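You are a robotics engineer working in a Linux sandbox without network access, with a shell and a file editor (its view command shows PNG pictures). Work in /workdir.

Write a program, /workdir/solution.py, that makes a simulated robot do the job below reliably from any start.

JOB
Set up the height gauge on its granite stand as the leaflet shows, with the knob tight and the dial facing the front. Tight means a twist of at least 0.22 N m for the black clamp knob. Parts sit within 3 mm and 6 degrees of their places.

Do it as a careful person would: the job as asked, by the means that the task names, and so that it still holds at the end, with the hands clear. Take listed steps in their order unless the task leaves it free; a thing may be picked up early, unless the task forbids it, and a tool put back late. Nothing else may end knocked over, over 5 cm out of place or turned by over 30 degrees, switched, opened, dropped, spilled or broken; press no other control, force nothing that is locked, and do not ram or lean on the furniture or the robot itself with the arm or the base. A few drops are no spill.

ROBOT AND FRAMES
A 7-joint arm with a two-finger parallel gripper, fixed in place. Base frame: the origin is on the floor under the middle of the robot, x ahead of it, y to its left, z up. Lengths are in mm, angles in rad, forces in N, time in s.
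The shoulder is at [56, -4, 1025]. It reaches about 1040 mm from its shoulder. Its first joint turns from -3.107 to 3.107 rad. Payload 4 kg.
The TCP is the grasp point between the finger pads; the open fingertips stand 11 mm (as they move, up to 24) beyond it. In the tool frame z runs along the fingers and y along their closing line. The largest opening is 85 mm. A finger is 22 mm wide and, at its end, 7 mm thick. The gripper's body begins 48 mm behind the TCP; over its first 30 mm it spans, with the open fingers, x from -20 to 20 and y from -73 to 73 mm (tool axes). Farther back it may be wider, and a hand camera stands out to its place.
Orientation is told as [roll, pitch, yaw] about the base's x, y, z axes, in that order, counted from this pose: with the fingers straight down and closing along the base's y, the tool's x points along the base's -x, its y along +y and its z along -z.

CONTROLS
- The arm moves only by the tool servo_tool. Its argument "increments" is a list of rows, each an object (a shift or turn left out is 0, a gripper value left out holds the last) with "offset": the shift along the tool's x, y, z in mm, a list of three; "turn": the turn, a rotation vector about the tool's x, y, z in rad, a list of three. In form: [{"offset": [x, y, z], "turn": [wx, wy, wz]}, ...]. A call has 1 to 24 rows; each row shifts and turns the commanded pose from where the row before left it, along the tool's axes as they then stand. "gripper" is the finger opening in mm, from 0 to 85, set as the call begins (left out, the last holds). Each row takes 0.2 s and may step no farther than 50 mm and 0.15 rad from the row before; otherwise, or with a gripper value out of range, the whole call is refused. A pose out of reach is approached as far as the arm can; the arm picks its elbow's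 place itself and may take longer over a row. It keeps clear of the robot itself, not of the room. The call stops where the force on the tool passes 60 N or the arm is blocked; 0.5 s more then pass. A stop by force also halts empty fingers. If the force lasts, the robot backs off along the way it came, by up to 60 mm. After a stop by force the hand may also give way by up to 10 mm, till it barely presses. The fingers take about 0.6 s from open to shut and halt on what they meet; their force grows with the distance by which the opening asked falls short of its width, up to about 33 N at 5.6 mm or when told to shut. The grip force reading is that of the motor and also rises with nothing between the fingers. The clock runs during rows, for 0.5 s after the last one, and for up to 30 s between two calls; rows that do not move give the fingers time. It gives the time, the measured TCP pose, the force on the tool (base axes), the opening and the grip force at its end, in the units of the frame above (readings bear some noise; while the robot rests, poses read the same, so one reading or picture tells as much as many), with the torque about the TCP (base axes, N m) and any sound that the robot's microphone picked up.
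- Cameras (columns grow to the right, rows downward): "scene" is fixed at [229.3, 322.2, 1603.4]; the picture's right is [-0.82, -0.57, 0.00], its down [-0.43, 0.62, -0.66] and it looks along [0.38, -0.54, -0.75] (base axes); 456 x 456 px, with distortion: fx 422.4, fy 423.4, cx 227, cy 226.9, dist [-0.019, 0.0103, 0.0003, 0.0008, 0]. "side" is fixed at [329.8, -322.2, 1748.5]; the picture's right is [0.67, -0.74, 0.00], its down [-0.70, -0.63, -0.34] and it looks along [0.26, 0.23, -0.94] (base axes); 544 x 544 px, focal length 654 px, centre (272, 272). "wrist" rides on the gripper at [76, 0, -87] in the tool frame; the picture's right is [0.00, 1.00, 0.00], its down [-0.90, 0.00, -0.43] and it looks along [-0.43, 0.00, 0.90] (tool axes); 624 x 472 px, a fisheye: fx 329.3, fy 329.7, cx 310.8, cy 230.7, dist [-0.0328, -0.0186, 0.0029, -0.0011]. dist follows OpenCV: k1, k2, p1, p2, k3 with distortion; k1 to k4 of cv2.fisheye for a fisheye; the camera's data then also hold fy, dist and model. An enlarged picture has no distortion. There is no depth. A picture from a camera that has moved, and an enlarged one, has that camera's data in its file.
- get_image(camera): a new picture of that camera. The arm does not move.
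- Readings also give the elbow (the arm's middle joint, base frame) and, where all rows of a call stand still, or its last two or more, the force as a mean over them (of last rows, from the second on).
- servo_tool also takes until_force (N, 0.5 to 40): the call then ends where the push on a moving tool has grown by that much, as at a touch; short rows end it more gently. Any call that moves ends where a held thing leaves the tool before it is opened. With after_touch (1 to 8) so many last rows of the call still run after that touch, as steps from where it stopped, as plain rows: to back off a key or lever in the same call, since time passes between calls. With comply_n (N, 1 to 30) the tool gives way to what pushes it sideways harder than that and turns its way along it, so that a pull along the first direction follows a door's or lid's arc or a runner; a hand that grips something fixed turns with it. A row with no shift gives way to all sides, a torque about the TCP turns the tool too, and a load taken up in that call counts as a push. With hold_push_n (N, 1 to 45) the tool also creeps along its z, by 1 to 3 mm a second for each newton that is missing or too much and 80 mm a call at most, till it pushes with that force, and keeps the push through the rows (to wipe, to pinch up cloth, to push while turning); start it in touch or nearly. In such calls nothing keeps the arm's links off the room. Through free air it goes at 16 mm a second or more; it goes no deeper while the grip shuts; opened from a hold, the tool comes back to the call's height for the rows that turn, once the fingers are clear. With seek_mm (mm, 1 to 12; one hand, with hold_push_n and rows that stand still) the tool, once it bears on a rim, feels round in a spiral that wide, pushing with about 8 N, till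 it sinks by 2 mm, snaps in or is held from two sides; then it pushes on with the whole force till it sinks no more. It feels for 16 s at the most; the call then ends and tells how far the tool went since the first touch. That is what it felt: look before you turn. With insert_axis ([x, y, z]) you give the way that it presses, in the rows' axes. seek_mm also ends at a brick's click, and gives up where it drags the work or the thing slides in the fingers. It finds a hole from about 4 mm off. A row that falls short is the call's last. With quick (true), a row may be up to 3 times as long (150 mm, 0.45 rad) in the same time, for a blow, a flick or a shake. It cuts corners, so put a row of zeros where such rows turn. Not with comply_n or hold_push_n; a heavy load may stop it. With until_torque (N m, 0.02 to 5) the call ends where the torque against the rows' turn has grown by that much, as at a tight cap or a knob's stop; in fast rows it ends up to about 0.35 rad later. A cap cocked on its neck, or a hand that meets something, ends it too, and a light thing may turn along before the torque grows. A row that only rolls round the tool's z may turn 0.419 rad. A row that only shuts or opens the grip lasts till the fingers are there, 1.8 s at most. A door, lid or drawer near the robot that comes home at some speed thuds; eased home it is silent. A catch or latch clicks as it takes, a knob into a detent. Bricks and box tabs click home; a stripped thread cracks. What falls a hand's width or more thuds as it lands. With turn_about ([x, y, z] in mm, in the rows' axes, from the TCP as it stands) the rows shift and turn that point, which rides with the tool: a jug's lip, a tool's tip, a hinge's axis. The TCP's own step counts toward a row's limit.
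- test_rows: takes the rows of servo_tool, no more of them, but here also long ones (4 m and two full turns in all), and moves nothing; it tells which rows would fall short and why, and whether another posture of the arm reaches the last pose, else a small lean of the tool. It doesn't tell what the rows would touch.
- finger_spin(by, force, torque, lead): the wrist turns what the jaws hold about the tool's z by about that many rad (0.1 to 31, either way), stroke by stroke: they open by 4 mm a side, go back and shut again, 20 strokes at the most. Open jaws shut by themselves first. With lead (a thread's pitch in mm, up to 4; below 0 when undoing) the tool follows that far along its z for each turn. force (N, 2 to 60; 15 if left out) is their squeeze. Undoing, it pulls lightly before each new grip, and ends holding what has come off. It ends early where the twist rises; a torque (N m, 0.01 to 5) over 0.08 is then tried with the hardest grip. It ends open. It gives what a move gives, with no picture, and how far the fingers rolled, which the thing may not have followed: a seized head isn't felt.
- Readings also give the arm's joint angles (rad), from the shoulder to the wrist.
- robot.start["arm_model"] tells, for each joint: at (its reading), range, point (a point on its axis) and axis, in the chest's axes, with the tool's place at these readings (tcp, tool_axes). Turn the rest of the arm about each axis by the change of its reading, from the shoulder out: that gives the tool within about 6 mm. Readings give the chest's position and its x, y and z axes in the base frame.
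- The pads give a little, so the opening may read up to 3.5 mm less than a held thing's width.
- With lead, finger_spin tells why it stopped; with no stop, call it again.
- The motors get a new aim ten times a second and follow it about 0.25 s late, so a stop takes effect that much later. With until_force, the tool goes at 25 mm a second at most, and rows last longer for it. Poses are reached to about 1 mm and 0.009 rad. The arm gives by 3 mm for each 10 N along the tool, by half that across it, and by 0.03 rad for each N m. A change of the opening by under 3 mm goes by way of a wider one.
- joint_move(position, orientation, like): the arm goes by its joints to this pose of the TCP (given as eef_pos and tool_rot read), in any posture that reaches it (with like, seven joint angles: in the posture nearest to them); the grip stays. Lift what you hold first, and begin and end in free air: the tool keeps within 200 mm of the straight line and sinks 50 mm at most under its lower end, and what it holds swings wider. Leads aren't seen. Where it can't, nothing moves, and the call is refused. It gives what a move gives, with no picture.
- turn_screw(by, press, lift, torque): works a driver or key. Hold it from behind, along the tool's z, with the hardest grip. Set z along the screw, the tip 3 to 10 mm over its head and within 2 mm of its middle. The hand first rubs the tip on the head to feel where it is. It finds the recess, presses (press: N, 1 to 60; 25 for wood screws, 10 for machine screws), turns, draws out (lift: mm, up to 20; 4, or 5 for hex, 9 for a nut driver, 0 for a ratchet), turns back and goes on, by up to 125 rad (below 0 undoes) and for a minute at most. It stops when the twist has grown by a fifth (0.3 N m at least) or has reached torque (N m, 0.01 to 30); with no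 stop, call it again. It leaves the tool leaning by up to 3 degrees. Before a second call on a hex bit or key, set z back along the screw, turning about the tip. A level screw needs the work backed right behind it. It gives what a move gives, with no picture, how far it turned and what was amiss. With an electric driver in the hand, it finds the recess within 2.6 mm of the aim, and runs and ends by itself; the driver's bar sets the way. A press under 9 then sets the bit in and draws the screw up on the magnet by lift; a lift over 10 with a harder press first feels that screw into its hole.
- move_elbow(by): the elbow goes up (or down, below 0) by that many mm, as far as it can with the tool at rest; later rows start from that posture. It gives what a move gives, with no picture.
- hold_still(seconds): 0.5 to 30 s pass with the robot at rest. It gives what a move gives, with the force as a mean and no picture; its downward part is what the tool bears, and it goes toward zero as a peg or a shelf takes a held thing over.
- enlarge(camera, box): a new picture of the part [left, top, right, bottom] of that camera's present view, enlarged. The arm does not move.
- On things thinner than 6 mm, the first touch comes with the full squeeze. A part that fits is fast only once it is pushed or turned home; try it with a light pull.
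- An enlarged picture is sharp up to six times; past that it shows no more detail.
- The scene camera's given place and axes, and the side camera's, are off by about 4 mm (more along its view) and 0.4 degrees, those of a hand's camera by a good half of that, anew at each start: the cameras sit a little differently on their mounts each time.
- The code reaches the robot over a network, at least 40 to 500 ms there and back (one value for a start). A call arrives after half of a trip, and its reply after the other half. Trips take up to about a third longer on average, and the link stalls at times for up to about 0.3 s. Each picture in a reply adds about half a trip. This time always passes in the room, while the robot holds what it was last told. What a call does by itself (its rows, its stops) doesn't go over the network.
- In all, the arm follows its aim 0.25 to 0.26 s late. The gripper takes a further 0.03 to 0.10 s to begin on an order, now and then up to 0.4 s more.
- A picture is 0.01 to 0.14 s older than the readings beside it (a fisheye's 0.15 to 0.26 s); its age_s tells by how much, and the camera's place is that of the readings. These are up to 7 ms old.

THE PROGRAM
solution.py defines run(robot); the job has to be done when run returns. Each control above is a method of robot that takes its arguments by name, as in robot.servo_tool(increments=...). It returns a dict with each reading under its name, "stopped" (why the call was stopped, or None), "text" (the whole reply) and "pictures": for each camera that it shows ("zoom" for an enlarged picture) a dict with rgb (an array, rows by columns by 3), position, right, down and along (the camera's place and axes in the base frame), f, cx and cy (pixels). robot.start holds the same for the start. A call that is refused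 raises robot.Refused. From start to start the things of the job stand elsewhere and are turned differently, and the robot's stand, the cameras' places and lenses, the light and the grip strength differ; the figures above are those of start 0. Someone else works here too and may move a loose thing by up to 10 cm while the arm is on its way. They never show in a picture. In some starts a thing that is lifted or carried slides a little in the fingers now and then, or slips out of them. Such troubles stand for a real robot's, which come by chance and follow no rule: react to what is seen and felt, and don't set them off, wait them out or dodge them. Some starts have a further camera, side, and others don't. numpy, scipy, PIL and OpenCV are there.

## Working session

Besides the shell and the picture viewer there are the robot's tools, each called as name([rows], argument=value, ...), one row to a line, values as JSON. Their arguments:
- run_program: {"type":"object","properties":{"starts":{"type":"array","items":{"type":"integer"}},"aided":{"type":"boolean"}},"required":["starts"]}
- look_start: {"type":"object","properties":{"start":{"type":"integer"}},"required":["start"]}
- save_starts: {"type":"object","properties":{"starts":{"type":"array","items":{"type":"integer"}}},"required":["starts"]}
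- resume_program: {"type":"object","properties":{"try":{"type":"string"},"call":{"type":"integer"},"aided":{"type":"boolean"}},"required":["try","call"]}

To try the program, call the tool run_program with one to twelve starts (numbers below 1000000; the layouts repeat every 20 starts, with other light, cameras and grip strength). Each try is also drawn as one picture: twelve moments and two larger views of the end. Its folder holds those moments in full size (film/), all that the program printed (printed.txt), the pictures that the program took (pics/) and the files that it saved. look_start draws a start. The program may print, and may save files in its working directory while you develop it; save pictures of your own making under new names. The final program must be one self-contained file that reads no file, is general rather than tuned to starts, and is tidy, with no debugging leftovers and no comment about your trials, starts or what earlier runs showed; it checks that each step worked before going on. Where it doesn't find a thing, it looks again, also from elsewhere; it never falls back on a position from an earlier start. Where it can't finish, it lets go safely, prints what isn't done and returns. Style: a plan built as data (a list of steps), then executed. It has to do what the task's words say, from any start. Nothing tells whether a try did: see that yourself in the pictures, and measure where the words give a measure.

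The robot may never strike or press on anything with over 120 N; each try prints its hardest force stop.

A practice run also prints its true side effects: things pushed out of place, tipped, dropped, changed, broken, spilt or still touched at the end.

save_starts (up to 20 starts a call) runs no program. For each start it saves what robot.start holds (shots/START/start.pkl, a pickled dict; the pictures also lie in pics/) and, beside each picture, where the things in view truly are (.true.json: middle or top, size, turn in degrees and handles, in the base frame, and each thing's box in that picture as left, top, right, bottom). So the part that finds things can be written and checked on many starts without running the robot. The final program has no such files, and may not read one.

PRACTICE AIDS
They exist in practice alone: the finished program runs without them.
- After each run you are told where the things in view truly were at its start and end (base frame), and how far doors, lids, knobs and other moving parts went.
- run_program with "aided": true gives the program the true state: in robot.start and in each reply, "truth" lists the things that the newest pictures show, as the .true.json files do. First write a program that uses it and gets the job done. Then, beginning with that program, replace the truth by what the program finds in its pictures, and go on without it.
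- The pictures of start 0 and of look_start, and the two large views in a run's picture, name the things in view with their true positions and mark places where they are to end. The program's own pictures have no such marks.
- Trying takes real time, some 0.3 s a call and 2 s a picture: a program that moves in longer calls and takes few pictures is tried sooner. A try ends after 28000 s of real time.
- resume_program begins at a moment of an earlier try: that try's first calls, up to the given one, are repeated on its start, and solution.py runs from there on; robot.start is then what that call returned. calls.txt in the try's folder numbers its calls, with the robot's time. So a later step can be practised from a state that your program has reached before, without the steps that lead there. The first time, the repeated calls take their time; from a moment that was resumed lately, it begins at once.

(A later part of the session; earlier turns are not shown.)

```bash
cd /workdir && wc -l src/*.py && cat src/a_geometry.py src/b_things.py
```

```text
  184 src/a_geometry.py
  184 src/b_things.py
  356 src/c_vision.py
  360 src/d_motion.py
  107 src/e_grips.py
  489 src/f_job.py
 1680 total
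"""Sets up the height gauge on its granite stand, in the order of the leaflet.

The parts are found with the hand camera: coarsely by their colours, finely by
fitting their edges.  Grips and paths are chosen against a simple model of the
hand, the arm's reach and the things on the bench.  Lengths are in mm, angles
in rad; a pose is a 4 x 4 matrix in the robot's base frame.
"""
import contextlib
import copy
import functools
import itertools
from collections import namedtuple

import cv2
import numpy as np
from scipy.optimize import least_squares
from scipy.spatial.transform import Rotation

PI = np.pi
X, Y, UP = np.eye(3)
HERE = np.eye(4)


# ---------------------------------------------------------------- geometry

def unit(v):
    return v / np.maximum(np.linalg.norm(v, axis=-1, keepdims=True), 1e-12)


def wrap(angle):
    return (angle + PI) % (2 * PI) - PI


def frame(origin=(0, 0, 0), axes=HERE[:3, :3]):
    pose = np.eye(4)
    pose[:3, :3], pose[:3, 3] = axes, origin
    return pose


def shift(x=0.0, y=0.0, z=0.0):
    return frame((x, y, z))


def turn(vector, about=(0, 0, 0)):
    """A turn by a rotation vector about a point."""
    axes = Rotation.from_rotvec(vector).as_matrix()
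    return frame(about - axes @ about, axes)


def raised(pose, height):
    return shift(z=height) @ pose


def backed(pose, distance):
    return pose @ shift(z=-distance)


def inverse(pose):
    return frame(-pose[:3, :3].T @ pose[:3, 3], pose[:3, :3].T)


def place(pose, points):
    return points @ pose[:3, :3].T + pose[:3, 3]


def rotation_vector(pose):
    return Rotation.from_matrix(pose[:3, :3]).as_rotvec()


def twist(six):
    """The pose made of a shift and a rotation vector."""
    return frame(six[:3]) @ turn(six[3:])


def apart(a, b):
    """The distance and the angle between two poses."""
    step = inverse(a) @ b
    return np.linalg.norm(step[:3, 3]), np.linalg.norm(rotation_vector(step))


def swing(a, b):
    """The shortest rotation vector that takes direction a to direction b."""
    axis = np.cross(a, b)
    return unit(axis) * np.arctan2(np.linalg.norm(axis), a @ b)


def ramp(value, low, high):
    return np.clip((value - low) / (high - low), 0, 1)


class Solid:
    """A box, or a cylinder along the z of its own frame."""

    def __init__(self, pose, half, is_round, paint=None):
        self.pose, self.half = pose, np.asarray(half, float)
        self.is_round, self.paint = is_round, paint

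    def moved(self, pose):
        return Solid(pose @ self.pose, self.half, self.is_round, self.paint)

    def local(self, points):
        return (points - self.pose[:3, 3]) @ self.pose[:3, :3]

    def distance(self, points):
        """The signed distance of points from the surface."""
        p = self.local(points)
        if self.is_round:
            over = np.c_[np.hypot(p[:, 0], p[:, 1]), np.abs(p[:, 2])] - self.half[1:]
        else:
            over = np.abs(p) - self.half
        return np.linalg.norm(np.maximum(over, 0), axis=1) + np.minimum(over.max(1), 0)

    def depth(self, eye, rays, shrink=0.0):
        """How far unit rays from the eye go till they meet it; infinite where they miss."""
        start, rays = self.local(eye), rays @ self.pose[:3, :3]
        rays = np.where(np.abs(rays) < 1e-9, 1e-9, rays)
        half = np.maximum(self.half - shrink, 1e-3)
        a, b = (-half - start) / rays, (half - start) / rays
        near, far = np.minimum(a, b).max(1), np.maximum(a, b).min(1)
        if self.is_round:
            square = (rays[:, :2] ** 2).sum(1)
            middle = -(rays[:, :2] @ start[:2]) / square
            chord = middle ** 2 - (start[:2] @ start[:2] - half[0] ** 2) / square
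            root = np.sqrt(np.maximum(chord, 0))
            near = np.maximum(near, middle - root)
            far = np.where(chord > 0, np.minimum(far, middle + root), -np.inf)
        return np.where((near < far) & (near > 0), near, np.inf)

    def skin(self, spacing):
        """Points spread over the surface."""
        ticks = [np.linspace(-h, h, int(np.ceil(2 * h / spacing)) + 1) for h in self.half]
        grid = np.stack(np.meshgrid(*ticks), -1).reshape(-1, 3)
        grid = grid[(np.abs(grid) > self.half - 1e-6).any(1)]
        if self.is_round:
            grid[:, :2] = unit(grid[:, :2]) * np.abs(grid[:, :2]).max(1, keepdims=True)
        return place(self.pose, grid)

    def outline(self, eye):
        """The two lines along which the eye sees a cylinder end."""
        across = self.local(eye) * [1, 1, 0]
        radius, length = self.half[1:]
        near = min(radius / max(np.linalg.norm(across), 1e-6), 0.99)
        curves = []
        for side in (-1, 1):
            foot = radius * (near * unit(across)
                             + side * np.sqrt(1 - near ** 2) * np.cross(UP, unit(across)))
            curves.append(line(foot - UP * length * 0.8, foot + UP * length * 0.8, self.pose, max(0.9, length / 22)))
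        return curves


def box(xs, ys, zs, paint=None):
    spans = np.array([xs, ys, zs], float)
    return Solid(frame(spans.mean(1)), np.ptp(spans, axis=1) / 2, False, paint)


def rod(radius, z0, z1, paint=None, at=HERE):
    return Solid(at @ shift(z=(z0 + z1) / 2), (radius, radius, abs(z1 - z0) / 2), True, paint)


def line(a, b, at=HERE, spacing=2.5):
    """A curve is an array of rows: point, tangent, and which side is the brighter (or 0)."""
    a, b = place(at, np.array([a, b], float))
    count = max(2, int(np.linalg.norm(b - a) / spacing))
    steps = (np.arange(count)[:, None] + 0.5) / count
    return np.c_[a + steps * (b - a), np.tile(unit(b - a), (count, 1)), np.zeros(count)]


def arc(radius, z, at=HERE, span=(0, 2 * PI), bright=0, spacing=2.0):
    """bright is 1 where the inside of the arc is the brighter side, -1 for the outside."""
    count = max(4, int(max(radius, 6) * (span[1] - span[0]) / spacing))
    angles = span[0] + (span[1] - span[0]) * (np.arange(count) + 0.5) / count
    out = np.c_[np.cos(angles), np.sin(angles), np.zeros(count)]
    return np.c_[place(at, radius * out + UP * z), np.cross(UP, out) @ at[:3, :3].T,
                 np.full(count, bright)]


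def box_edges(xs, ys, zs, corner, spacing=2.5):
    """The level edges of a box whose upright edges are rounded."""
    curves = []
    for z in zs:
        curves += [line((xs[0] + corner, y, z), (xs[1] - corner, y, z), spacing=spacing) for y in ys]
        curves += [line((x, ys[0] + corner, z), (x, ys[1] - corner, z), spacing=spacing) for x in xs]
    return curves


# ---------------------------------------------------------------- the things

class Thing:
    """The shape of a thing, in its own frame.

    solids stand for its bulk, marks are holes and patches on them, curves are
    its edges, and the cylinders in outlined show an outline too.  rests are the
    ways it can lie, each as (turn, number of headings that look different[,
    height of the origin]).  twin turns it over into its own shape.  paint is the
    colour to look for.  A grip is (frame with y along the closing line, width,
    bites); a bite tells how far the fingertips pass the frame's origin, and how far
    to the side of it the middle of the pads lies.
    """

    def __init__(self, name, solids, curves, rests, paint, marks=(), outlined=(), grips=(), twin=None):
        self.name, self.solids, self.marks = name, solids, list(marks)
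        self.curves, self.outlined = np.vstack(curves), [solids[i] for i in outlined]
        self.paint, self.grips, self.twins = paint, grips, [HERE] + ([] if twin is None else [twin])
        self.is_round = rests[0][1] == 1
        self.skin = np.vstack([solid.skin(5) for solid in solids])
        self.middle = (self.skin.min(0) + self.skin.max(0)) / 2
        self.radius = np.linalg.norm(self.skin - self.middle, axis=1).max()
        self.rests = [(shift(z=height[0]) @ turn(vector) if height else self.on(turn(vector), 0), headings)
                      for vector, headings, *height in rests]

    def on(self, pose, floor):
        """The pose, raised or lowered till the thing touches the floor."""
        return raised(pose, floor - place(pose, self.skin)[:, 2].min())

    def carrying(self, parts):
        """The thing with parts on it, each given with its pose."""
        whole = copy.copy(self)
        for part, pose in parts:
            curves = np.c_[place(pose, part.curves[:, :3]), part.curves[:, 3:6] @ pose[:3, :3].T, part.curves[:, 6]]
            whole.curves, whole.solids = np.vstack([whole.curves, curves]), whole.solids + part.at(pose)
        return whole

    def at(self, pose):
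        return [solid.moved(pose) for solid in self.solids]

    def centre(self, pose):
        return place(pose, self.middle)

    def tidied(self, pose):
        """The same shape in the same place: the right way up and, if round, with its y level."""
        pose = max((pose @ twin for twin in self.twins), key=lambda twin: twin[2, 2])
        return pose @ turn(UP * np.arctan2(-pose[2, 1], -pose[2, 0])) if self.is_round else pose

    def alike(self, pose, model):
        """The same shape in the same place, with its frame turned as nearly as can be like a model."""
        pose = min((pose @ twin for twin in self.twins), key=lambda twin: -twin[:3, 2] @ model[:3, 2])
        step = inverse(pose) @ model
        spin = np.arctan2(step[1, 0] - step[0, 1], step[0, 0] + step[1, 1])
        return pose @ turn(UP * spin) if self.is_round else pose

    def laid(self, pose, floor):
        """The way to rest on a floor that is nearest to a pose."""
        pose = self.tidied(pose)
        rest, pose = max(((rest, pose @ twin) for rest, _ in self.rests for twin in self.twins),
                         key=lambda pair: pair[0][2, :3] @ pair[1][2, :3])
        pose = turn(swing(pose[:3, :3] @ rest[2, :3], UP), self.centre(pose)) @ pose
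        return raised(pose, floor + rest[2, 3] - pose[2, 3])

    def edges(self, pose, eye):
        """Points, tangents and bright sides of the edges that the thing itself leaves in sight."""
        eye = place(inverse(pose), eye)
        curves = np.vstack([self.curves] + [c for s in self.outlined for c in s.outline(eye)])
        curves = curves[in_sight(curves[:, :3], eye, self.solids)]
        return place(pose, curves[:, :3]), curves[:, 3:6] @ pose[:3, :3].T, curves[:, 6]


def in_sight(points, eye, solids, shrink=0.7):
    reach = np.linalg.norm(points - eye, axis=1)
    rays = (points - eye) / reach[:, None]
    seen = np.ones(len(points), bool)
    for solid in solids:
        seen &= solid.depth(eye, rays, shrink) > reach
    return seen


def round_rests(lean):
    """A mushroom stands on its stalk, on its head or on its rim, or leans on stalk and rim."""
    return [(UP * 0, 1), (Y * PI, 1), (Y * PI / 2, 24), (Y * lean, 24)]


SOCKET, COLUMN, DIAL_HOLE = shift(y=-30), shift(y=35), shift(y=-65)
D_ARC = (PI - 0.6, 2 * PI + 0.6)
CORNERS = [(2.3, -8.7), (2.3, 8.7)]  # bites that let a leaning hand grip close to the bench
FACING = turn(X * PI / 2)  # z points out of the dial's face

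STAND = Thing(
    "granite stand",
    [box((-75, 75), (-65, 65), (0, 38), "stone"), rod(10, 38, 168.7, at=COLUMN), rod(4, 168.7, 182, at=COLUMN)],
    box_edges((-74.6, 74.6), (-64.6, 64.6), [37.4], 6, spacing=5)
    + [arc(16.05, 37.9, SOCKET, bright=1), arc(12.3, 37.9, SOCKET, bright=-1),
       arc(9.75, 168.7, COLUMN, D_ARC, spacing=1), arc(3, 182, COLUMN, spacing=1.5)],
    rests=[(UP * 0, 36)], paint="stone",
    marks=[rod(16, 37, 38.2, "brass", SOCKET), rod(12.5, 37, 38.4, "dark", SOCKET)])

ANVIL = Thing(
    "round anvil",
    [rod(21, 10, 24), rod(12, 0, 10)],
    [arc(20.4, 24), arc(20.9, 10.3), arc(11.4, 0.2)]
    + [arc(radius + side * 0.38, 24, bright=-side, spacing=3) for radius in (6, 11, 16) for side in (-1, 1)],
    rests=round_rests(0.73), paint="steel", outlined=[0, 1],
    marks=[rod(20.6, 9.9, 24.1, "steel"), rod(11.4, -0.1, 1, "steel")],
    grips=[(shift(z=18), 42, [(5.5, 0), (3, 0)] + CORNERS)])

SLEEVE = Thing(
    "brass sleeve",
    [rod(16, 0, 108, "brass")],
    [arc(radius, z, spacing=1.5) for radius in (15.75, 11.6) for z in (0, 108)],
    rests=[(UP * 0, 1), (Y * PI / 2, 36)], paint="brass", outlined=[0],
    marks=[rod(11, -0.1, 108.1)], twin=turn(Y * PI, UP * 54),
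    grips=[(shift(z=z), 32, [(8, 0), (3, 0)]) for z in (86, 62)])

ARM = Thing(
    "blue arm",
    [box((-17, 17), (-81, 19), (0, 24), "blue")],
    box_edges((-16.95, 16.95), (-81.1, 18.9), [0.2, 23.8], 8)
    + [curve for z in (0, 24) for curve in
       (arc(10.43, z, span=D_ARC, spacing=1), line((-6, 7.37, z), (6, 7.37, z), spacing=1),
        arc(4.33, z, DIAL_HOLE, spacing=1.2))],
    rests=[(UP * 0, 36), (Y * PI / 2, 36)], paint="blue",
    marks=[rod(9.5, -0.1, 24.1, "hole", shift(y=-1)), rod(4.4, -0.1, 24.1, "hole", DIAL_HOLE)],
    grips=[(shift(y=y, z=12) @ roll @ turn(UP * side * PI / 2), width, [(8, 0), (5, 0), (2, 0)]) for side in (-1, 1)
           for y, roll, width in ((-18, HERE, 34), (-50, HERE, 34), (-31, shift(x=10) @ turn(Y * PI / 2), 24))],
    twin=turn(Y * PI, UP * 12))

KNOB = Thing(
    "black knob",
    [rod(17, 6, 19, "dark"), rod(14.5, 19, 22, "dark"), rod(11.5, 0, 6, "dark")],
    [arc(14.4, 22), arc(16.75, 19.1), arc(17, 6.3), arc(11.5, 0)],
    rests=round_rests(0.76), paint="dark", outlined=[0],
    grips=[(shift(z=12), 34, [(7, 0), (4, 0)] + CORNERS)])

DIAL = Thing(
    "dial gauge",
    [rod(28, 3.6, 9.6, "dark", FACING), rod(26, -8.8, 3.6, "steel", FACING), rod(3.5, 25, 35),
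     rod(7, -31.5, -25), rod(4, -57.5, -31.5), rod(2, -71.5, -57.5)],
    [arc(radius, z, FACING, bright=bright, spacing=3) for radius, z, bright in
     ((27.6, 9.6, 0), (28, 3.9, 0), (26, 2.3, 0), (26, -7.5, 0), (24.45, -9, 0), (24.7, 9.3, 1), (1.5, 10, -1))]
    + [arc(2.8, 35), arc(3.5, 34.2), arc(6.9, -31.5), line((-1, 0, -71.5), (1, 0, -71.5), spacing=0.5)],
    rests=[(UP * 0, 36, 79.5), (X * PI / 2, 36), (-X * PI / 2, 36), (Y * 1.19, 36), (-Y * 1.19, 36),
           (UP * 0, 36, 31.5)],
    paint="shiny", outlined=[0, 1, 2, 3, 4, 5],
    marks=[rod(24.6, 9, 9.7, "steel", FACING), rod(3, -70, -26, "shiny")],
    grips=[(shift(z=4) @ turn(UP * heading), 19, [(12, 0), (6, 0)]) for heading in (0, PI)]
    + [(shift(y=y) @ turn(UP * side * PI / 2), width, bites) for side in (-1, 1) for y, width, bites in
       ((-6.8, 56, [(9, 0), (6, 0)]), (1.3, 52, [(3, 0)] + CORNERS))])

HOLDER = Thing(
    "gauge holder",
    [box((-35, 35), (-30, 30), (0, 48), "wood")],
    box_edges((-35, 35), (-30, 30), [0.3, 47.8], 6),
    rests=[(UP * 0, 36)], paint="wood", marks=[rod(5, 47, 48.1)])

TILE = Thing(
    "anvil holder",
    [box((-28, 28), (-28, 28), (0, 14), "steel")],
    box_edges((-27.7, 27.7), (-27.7, 27.7), [13.8], 6),
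    rests=[(UP * 0, 24)], paint="steel", marks=[rod(13, 13, 14.1)])


def fingertip(opening):
    """How far the fingertips stand beyond the TCP."""
    return np.sqrt(57.15 ** 2 - (opening / 2 - 5.5) ** 2) - 33


def finger_solids(opening):
    """The fingers and the palm, in the tool's frame."""
    tip, inner = fingertip(opening), opening / 2
    solids = [box((-17, 17), (-42, 42), (-98, -48))]
    for side in (-1, 1):
        for x, y0, y1, z0, z1 in ((11, 0, 7, -8, 0), (11, 0, 13.5, -40, -6), (18, 1, 31, -52, -34)):
            solids.append(box((-x, x), (side * (inner + y0), side * (inner + y1)), (tip + z0, tip + z1)))
        solids.append(box((-20, 20), (side * max(0.6 * inner + 3, 8), side * (60 + 0.3 * inner)), (-90, tip - 50)))
    return solids


WRIST_SOLIDS = [rod(39, -265, -97), rod(52, -360, -265), box((-56, -30), (-17, 17), (-115, -78)),
                box((35, 96), (-14, 14), (-122, -82)), box((30, 75), (-47, 47), (-166, -138))]
```

```bash
cd /workdir && cat src/c_vision.py
```

```text
# ---------------------------------------------------------------- seeing

class Lens:
    """What is learnt about the hand camera: its mounting error and how it shows the mat."""

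    def __init__(self):
        self.mount = HERE
        self.mat = None


class View:
    """One picture of the hand camera, with the solids of the hand that stand in it."""

    def __init__(self, picture, lens, hand):
        self.picture, self.lens, self.hand = picture, lens, hand
        self.rgb = np.asarray(picture["rgb"], np.float32)
        vivid = 2.5 * self.rgb - 1.5 * self.rgb.mean(2, keepdims=True)  # grey on green makes a faint edge
        self.smooth = cv2.GaussianBlur(vivid, (0, 0), 1.0)
        u, _, vt = np.linalg.svd(np.c_[picture["right"], picture["down"], picture["along"]])
        self.given = frame(picture["position"], u @ vt)

    @property
    def pose(self):
        return self.given @ self.lens.mount

    @property
    def eye(self):
        return self.pose[:3, 3]

    def pixel_size(self, points):
        return np.linalg.norm(points - self.eye, axis=-1) / self.picture["f"]

    def project(self, points):
        return project(self.picture, place(inverse(self.pose), points))

    def sample(self, image, points):
        pixels = self.project(points).astype(np.float32)
        return cv2.remap(image, pixels[..., 0], pixels[..., 1], cv2.INTER_LINEAR,
                         borderMode=cv2.BORDER_REPLICATE)

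    def shows(self, points, others=()):
        """Which points are inside the picture and hidden neither by the hand nor by others."""
        pixels = self.project(points)
        inside = ((pixels > 3) & (pixels < np.array(self.rgb.shape[1::-1]) - 4)).all(1)
        return (inside & in_sight(points, self.eye, self.hand, 0)
                & in_sight(points, self.eye, others, 0.3))

    def edge_field(self):
        """The way the edges run at each pixel, as a vector of twice their angle."""
        gx, gy = (cv2.Sobel(self.smooth, -1, *order, scale=0.25) for order in ((1, 0), (0, 1)))
        xx, yy, xy = (gx * gx).sum(2), (gy * gy).sum(2), (gx * gy).sum(2)
        return np.dstack([yy - xx, -2 * xy]) / (xx + yy + 60)[..., None]

    def paints(self, grid, blur):
        """How well each point of a grid, seen with a blur in mm, fits each paint."""
        sigma = blur / self.pixel_size(grid.mean((0, 1)))
        colours = np.log(self.sample(cv2.GaussianBlur(self.rgb, (0, 0), sigma), grid) + 6)
        shown = self.shows(grid.reshape(-1, 3)).reshape(grid.shape[:2])
        return paints_of(colours - self.lens.mat, shown), shown


def project(camera, points):
    """The pixels of points that are given in the camera's own frame."""
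    flat = points[..., :2] / np.maximum(points[..., 2:], 1e-3)
    if camera.get("model") == "fisheye":
        off = np.linalg.norm(points[..., :2], axis=-1, keepdims=True)
        angle = np.arctan2(off, points[..., 2:])
        bent = angle * np.polyval([*camera["dist"][::-1], 1], np.minimum(angle, 1.2) ** 2)
        flat = points[..., :2] * bent / np.maximum(off, 1e-9)
    return flat * [camera["f"], camera.get("fy", camera["f"])] + [camera["cx"], camera["cy"]]


def paints_of(colours, shown):
    """Sorts log colours, taken relative to the green mat, into the paints of the things."""
    red, blue = colours[..., 0] - colours[..., 1], colours[..., 2] - colours[..., 1]
    mat = ramp(np.hypot(red, blue), 0.12, 0.07)
    on_mat = shown & (mat > 0.5)
    light = colours[..., 1] - (np.median(colours[..., 1][on_mat]) if on_mat.sum() > 200 else 0)
    warm = ramp(red, 0.0, 0.07) * ramp(blue, -0.1, -0.18)
    woody = ramp(red + 0.5 * blue, 0.11, 0.2)
    azure = ramp(blue - red, 0.3, 0.5) * ramp(blue, 0.2, 0.35)
    grey = ramp(np.hypot(red - 0.13, blue - 0.095), 0.13, 0.08)
    grey = np.maximum(grey, ramp(np.abs(light), 0.55, 0.8) * (1 - warm) * (1 - azure) * np.maximum(light > 0, 1 - mat))
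    found = {"mat": mat, "blue": azure, "brass": warm * (1 - woody), "wood": warm * woody,
             "shiny": grey, "dark": grey * ramp(light, -0.1, -0.35), "steel": grey * ramp(light, -0.25, 0.05),
             "stone": grey * ramp(light, 0.4, 0.2), "paper": grey * ramp(light, 0.2, 0.35),
             "hole": ramp(light, -0.4, -0.8)}
    return {name: value.astype(np.float32) for name, value in found.items()}


def plane_grid(centre, u, v, reach, pitch):
    ticks = np.arange(-int(reach / pitch), int(reach / pitch) + 1) * pitch
    return centre + ticks[None, :, None] * u + ticks[:, None, None] * v


def stencils(thing, pose, eye, grid, rim):
    """Masks of where each paint of the thing would show on a grid, and of a rim around it."""
    rays = unit(grid.reshape(-1, 3) - eye)
    solids = thing.solids + thing.marks
    depths = np.array([solid.moved(pose).depth(eye, rays) for solid in solids])
    front = np.where(np.isfinite(depths.min(0)), depths.argmin(0), -1).reshape(grid.shape[:2])
    masks = {paint: np.isin(front, [i for i, s in enumerate(solids) if s.paint == paint])
             for paint in {solid.paint for solid in solids} - {None}}
    gap = cv2.distanceTransform((front < 0).astype(np.uint8), cv2.DIST_L2, 3)
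    masks["rim"] = (gap > 1) & (gap < 1 + rim)
    return {paint: mask for paint, mask in masks.items() if mask.sum() > 3}


def match_colours(thing, view, spot, floor, coarse=1):
    """Poses of the thing, resting at the floor's height near a spot, ranked by their colours."""
    eye, pitch = view.eye, max(1.0, thing.radius / 32) * coarse
    along = unit(spot - eye)
    u = unit(np.cross(view.pose[:3, 1], along))
    v = np.cross(along, u)
    size = 1.2 * thing.radius + 6
    wide, grid = (plane_grid(spot, u, v, size + extra, pitch) for extra in (20 + thing.radius / 4, 0))
    paints, shown = view.paints(wide, pitch / 2)
    paints["rim"] = np.max([paints["mat"], paints["wood"], 0.6 - 0.6 * paints[thing.paint]], 0)
    paints = {name: np.where(shown, value, np.float32(0.45)) for name, value in paints.items()}

    def on_ray(pose, point):
        centre = thing.centre(pose)
        return frame(eye + (point - eye) * (centre[2] - eye[2]) / (point[2] - eye[2]) - centre) @ pose

    ranked = []
    for kind, (rest, headings) in enumerate(thing.rests):
        for heading in np.arange(0, headings, coarse) * 2 * PI / headings:
            pose = on_ray(shift(z=floor) @ turn(UP * heading) @ rest, spot)
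            masks = stencils(thing, pose, eye, grid, 1 + 3 / coarse)
            weights = {paint: mask.sum() ** 0.35 for paint, mask in masks.items()}
            score = sum(weights[paint] * cv2.matchTemplate(paints[paint], np.float32(mask / mask.sum()), cv2.TM_CCORR)
                        for paint, mask in masks.items()) / sum(weights.values())
            _, best, _, (column, row) = cv2.minMaxLoc(score)
            ranked.append((best, on_ray(pose, wide[row + len(grid) // 2, column + len(grid) // 2]), kind))
    return sorted(ranked, key=lambda entry: -entry[0])


def edge_gaps(view, thing, pose, window, others):
    """For the thing's edge points in sight: their normals, how far off the picture has
    an edge along these, and whether it has one within the window."""
    points, tangents, bright = thing.edges(pose, view.eye)
    normals = np.cross(tangents, unit(points - view.eye))
    keep = view.shows(points, others) & (np.linalg.norm(normals, axis=1) > 0.2)
    points, normals, bright = points[keep], unit(normals[keep]), bright[keep]
    if not len(points):
        return points, normals, np.zeros(0), np.zeros(0, bool)
    step = np.maximum(view.pixel_size(points) * 0.7, window / 15)
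    offsets = np.arange(-18, 19) * step[:, None]
    profile = view.sample(view.smooth, points[:, None] + normals[:, None] * offsets[..., None])
    change = profile[:, 2:] - profile[:, :-2]
    slope = np.linalg.norm(change, axis=2) * (change.sum(2) * bright[:, None] >= 0)
    before, here, after = slope[:, :-2], slope[:, 1:-1], slope[:, 2:]
    offsets = offsets[:, 2:-2]
    is_peak = (here >= before) & (here > after) & (np.abs(offsets) < window + step[:, None])
    peaks = np.sqrt(here) * is_peak * np.exp(-(offsets / window) ** 2)
    pick = np.arange(len(points)), peaks.argmax(1)
    a, b, c = before[pick], here[pick], after[pick]
    gaps = offsets[pick] + step * np.clip(0.5 * (a - c) / np.minimum(a - 2 * b + c, -1e-6), -0.5, 0.5)
    return points, normals, gaps, (peaks[pick] > 0) & (b > 4)


def edge_quality(views, thing, pose, others=()):
    """The share and the number of the edge points in sight that lie on an edge of the pictures."""
    found = [edge_gaps(view, thing, pose, 1.2, others)[2:] for view in views]
    hits = np.concatenate([seen & (np.abs(gaps) < 0.45) for gaps, seen in found])
    return hits.sum() / max(len(hits), 30 * len(views)), hits.sum()


def leverage(points, normals, axes):
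    """How far points move along their normals with shifts and turns about some axes."""
    return np.c_[normals @ axes[:3, :3], np.cross(points - axes[:3, 3], normals) @ axes[:3, :3]]


def fit_edges(views, thing, pose, axes, play, others=(), windows=(3, 2, 1.5, 1, 0.7, 0.6), mount_play=None):
    """Moves the pose till the thing's edges lie on those of the pictures.

    play tells how freely it shifts along and turns about the given axes.  With
    mount_play the camera's mounting is corrected too.
    """
    lens = views[0].lens
    play = np.r_[play, mount_play] if mount_play else np.array(play)
    gone = np.zeros(len(play))
    for window in windows:
        rows, gaps = [], []
        for view in views:
            points, normals, gap, seen = edge_gaps(view, thing, pose, window, others)
            both = np.c_[leverage(points, normals, axes), -leverage(points, normals, view.pose)]
            rows.append(both[seen, :len(play)])
            gaps.append(gap[seen])
        rows, gaps = np.vstack(rows), np.concatenate(gaps)
        step = np.zeros(len(play))
        for scale in (0.6, 0.4, 0.3, 0.25, 0.25):
            weighted = rows.T * 6 / (1 + ((gaps - rows @ step) / (scale * window)) ** 2) ** 2
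            step = np.linalg.solve(weighted @ rows + np.diag(play ** -2.0), weighted @ gaps - gone / play ** 2)
        gone += step
        pose = axes @ twist(step[:6]) @ inverse(axes) @ pose
        if mount_play:
            lens.mount = lens.mount @ twist(step[6:])
    return pose


SCATTER = np.r_[np.zeros((1, 6)), np.random.default_rng(0).uniform(-1, 1, (2500, 6))]
ON_FLOOR = (20, 20, 0.3, 0.002, 0.002, 0.5)
LOOSE = (20, 20, 2, 0.1, 0.1, 0.5)
IN_HAND = (5, 0.5, 5, 0.015, 0.1, 0.015)
UNMOVED = (0.5, 0.5, 0.5, 0.005, 0.005, 0.005)
FREE = (20, 20, 20, 0.5, 0.5, 0.5)

Fit = namedtuple("Fit", "merit share pose")
NO_FIT = Fit(0, 0, None)


def best_of(fits):
    return max(fits, key=lambda fit: fit.merit, default=NO_FIT)


def explore(views, thing, pose, axes, reach, blur, others=(), count=2):
    """Shifts and turns a pose within a reach; gives those whose edges run best along the pictures'."""
    twists = SCATTER * reach
    turns = Rotation.from_rotvec(twists[:, 3:]).as_matrix().transpose(0, 2, 1) @ axes[:3, :3].T
    origins, scores = place(axes, twists[:, None, :3]), np.zeros(len(twists))
    for view in views:
        points, tangents, _ = thing.edges(pose, view.eye)
        keep = np.flatnonzero(view.shows(points, others))
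        if len(keep) >= 10:
            keep = keep[::len(keep) // 100 + 1]
            field = cv2.GaussianBlur(view.edge_field, (0, 0), blur / view.pixel_size(points.mean(0)))
            moved = place(inverse(axes), points[keep]) @ turns + origins
            run = unit(view.project(moved + tangents[keep] @ axes[:3, :3] @ turns * 0.1) - view.project(moved))
            cosine, sine = np.moveaxis(view.sample(field, moved), -1, 0)
            scores += (cosine * (run[..., 0] ** 2 - run[..., 1] ** 2) + sine * 2 * run.prod(-1)).mean(1)
    poses, size = [], np.r_[[1] * 3, [thing.radius / 2] * 3]
    for _ in range(count):
        best = twists[scores.argmax()]
        poses.append(axes @ twist(best) @ inverse(axes) @ pose)
        scores[np.linalg.norm((twists - best) * size, axis=1) < 3 * blur] = -np.inf
    return poses


def polish(views, thing, pose, axes, play, others=()):
    """Fits a pose that is nearly right, and rates it."""
    pose = fit_edges(views, thing, pose, axes, play, others, (2, 2, 1.5, 1.5, 1, 1, 0.7))
    share, hits = edge_quality(views, thing, pose, others)
    return Fit(share * hits ** 0.3, share, pose)


def refit(views, thing, pose, others, play=LOOSE, leeway=6):
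    """Finds a resting thing close to a known pose."""
    axes = frame(thing.centre(pose))
    poses = explore(views, thing, pose, axes, (leeway, leeway, 0, 0, 0, 0.13), 0.7, others)
    return best_of(polish(views, thing, near, axes, play, others) for near in [pose] + poses)


def refit_freely(views, thing, pose, others):
    """Finds a thing that looks as at the pose in the first view, but may be nearer, farther or aslant."""
    along = unit(thing.centre(pose) - views[0].eye)
    axes = frame(thing.centre(pose)) @ turn(swing(-UP, along))
    fits = []
    for rough in explore(views, thing, pose, axes, (4, 4, 35, 0.6, 0.6, 0.15), 2, others, 3):
        axes = frame(thing.centre(rough))
        near, = explore(views, thing, rough, axes, (3, 3, 5, 0.15, 0.15, 0.1), 1, others, 1)
        fits.append(polish(views, thing, near, axes, FREE, others))
    return best_of(fits)


def likely_poses(view, thing, spot, floor):
    """The resting poses whose colours fit best, a few for each way to rest."""
    ranked, kept = match_colours(thing, view, spot, floor), []
    for colour_fit, pose, kind in ranked:
        alike = [other for _, other, other_kind in kept if other_kind == kind]
        if (colour_fit > max(0.5, ranked[0][0] - 0.2) and len(alike) < 3
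                and all(apart(pose, other)[1] > 0.3 for other in alike)):
            kept.append((colour_fit, pose, kind))
    return kept


def find_stem(views, pose, others):
    """Fits a dial gauge that lies flat, trying either side up and every heading of its stem."""
    poses = [pose]
    for side in (pose, pose @ turn(UP * PI, Y * -0.5)):
        poses += explore(views, DIAL, side, side @ FACING, (0.5, 0.5, 0.5, 0, 0, PI), 0.7, others, 3)
    return best_of(polish(views, DIAL, pose, frame(DIAL.centre(pose)), LOOSE, others) for pose in poses)


def recognise(views, thing, spot, floors, others):
    """The best fit of the thing near a spot, resting on one of some floors or, given two views, anyhow."""
    def rated(fit, colour_fit):
        return fit._replace(merit=fit.merit * colour_fit * (1 + 0.05 * fit.pose[2, 2]))

    guesses = [guess for floor in floors for guess in likely_poses(views[0], thing, spot, floor)]
    best = best_of(rated(refit(views, thing, pose, others, leeway=4), colour_fit) for colour_fit, pose, _ in guesses)
    if len(views) > 1 and best.share < 0.75:
        guesses = sorted(guesses, key=lambda guess: -guess[0])[:8]
        best = best_of([best] + [rated(refit_freely(views, thing, pose, others), fit) for fit, pose, _ in guesses])
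    if thing is DIAL and best.merit and abs(best.pose[2, 1]) > 0.6:
        return find_stem(views, best.pose, others)
    return best


class Overview:
    """A whole picture, laid flat on the bench."""

    PITCH = 3.0

    def __init__(self, view, bench):
        self.view = view
        self.grid = plane_grid(np.array([600.0, 0, bench]), X, Y, 660, self.PITCH)[:, 90:-90]
        if view.lens.mat is None:
            view.lens.mat = self.mat_colour()
        self.paints, self.shown = view.paints(self.grid, 1.0)
        self.boards = self.find_boards()
        self.mat = self.shown & (self.paints["mat"] > 0.5)

    def mat_colour(self):
        middle = self.grid[120:-120, 70:-90]
        shown = self.view.shows(middle.reshape(-1, 3))
        return np.median(np.log(self.view.sample(self.view.rgb, middle).reshape(-1, 3)[shown] + 6), 0)

    def find_boards(self):
        """The lower edges of the leaflets that stand at the back, each as its two ends."""
        paper = cv2.morphologyEx(np.uint8(self.paints["paper"] > 0.5), cv2.MORPH_CLOSE, np.ones((3, 3)))
        count, labels, stats, _ = cv2.connectedComponentsWithStats(paper)
        boards = []
        for label in range(1, count):
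            rows = np.flatnonzero((labels == label).any(1))
            foot = self.grid[rows, (labels == label)[rows].argmax(1)]
            if len(rows) * self.PITCH < 150 or np.median(foot[:, 0]) < 550:
                continue
            ends = foot[np.array(list(itertools.combinations(range(0, len(foot), 6), 2)))]
            normals = np.cross(unit(ends[:, 1] - ends[:, 0]), UP)
            on_line = np.abs(((foot - ends[:, :1]) * normals[:, None]).sum(2)) < self.PITCH
            edge = foot[on_line[(on_line.sum(1) * (normals[:, 0] > 0.8)).argmax()]]
            if len(edge) * self.PITCH > 120:
                slope = np.polyfit(edge[:, 1], edge[:, 0], 1)
                boards.append(np.array([[np.polyval(slope, y), y, edge[0, 2]] for y in edge[[0, -1], 1]]))
        return boards

    def spots(self, thing, known, count=5):
        """Places on the bench, off the known solids, where a patch of the thing's paint and size stands out."""
        size = min(np.ptp(thing.skin, axis=0)[:2].mean(), 100) / self.PITCH
        free = in_sight(self.grid.reshape(-1, 3), self.view.eye, known, -4).reshape(self.shown.shape)
        paint = self.paints[thing.paint] * self.shown * free
        score = cv2.GaussianBlur(paint, (0, 0), size / 4) - 0.7 * cv2.GaussianBlur(paint, (0, 0), size / 1.5)
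        score *= cv2.GaussianBlur(self.paints["mat"] * self.shown, (0, 0), size / 2 + 6) > 0.2
        score *= unit(self.view.eye - self.grid)[..., 2] > 0.75
        for a, b in self.boards:
            along, behind = (self.grid - a) @ unit(b - a), (self.grid - a) @ np.cross(unit(b - a), UP)
            score[(behind > 25) & (along > -30) & (along < np.linalg.norm(b - a) + 30)] = 0
        spots = []
        while len(spots) < count and score.max() > 0.08:
            spots.append(self.grid[np.unravel_index(score.argmax(), score.shape)])
            score[np.linalg.norm(self.grid - spots[-1], axis=2) < max(35, thing.radius * 0.7)] = 0
        return spots
```

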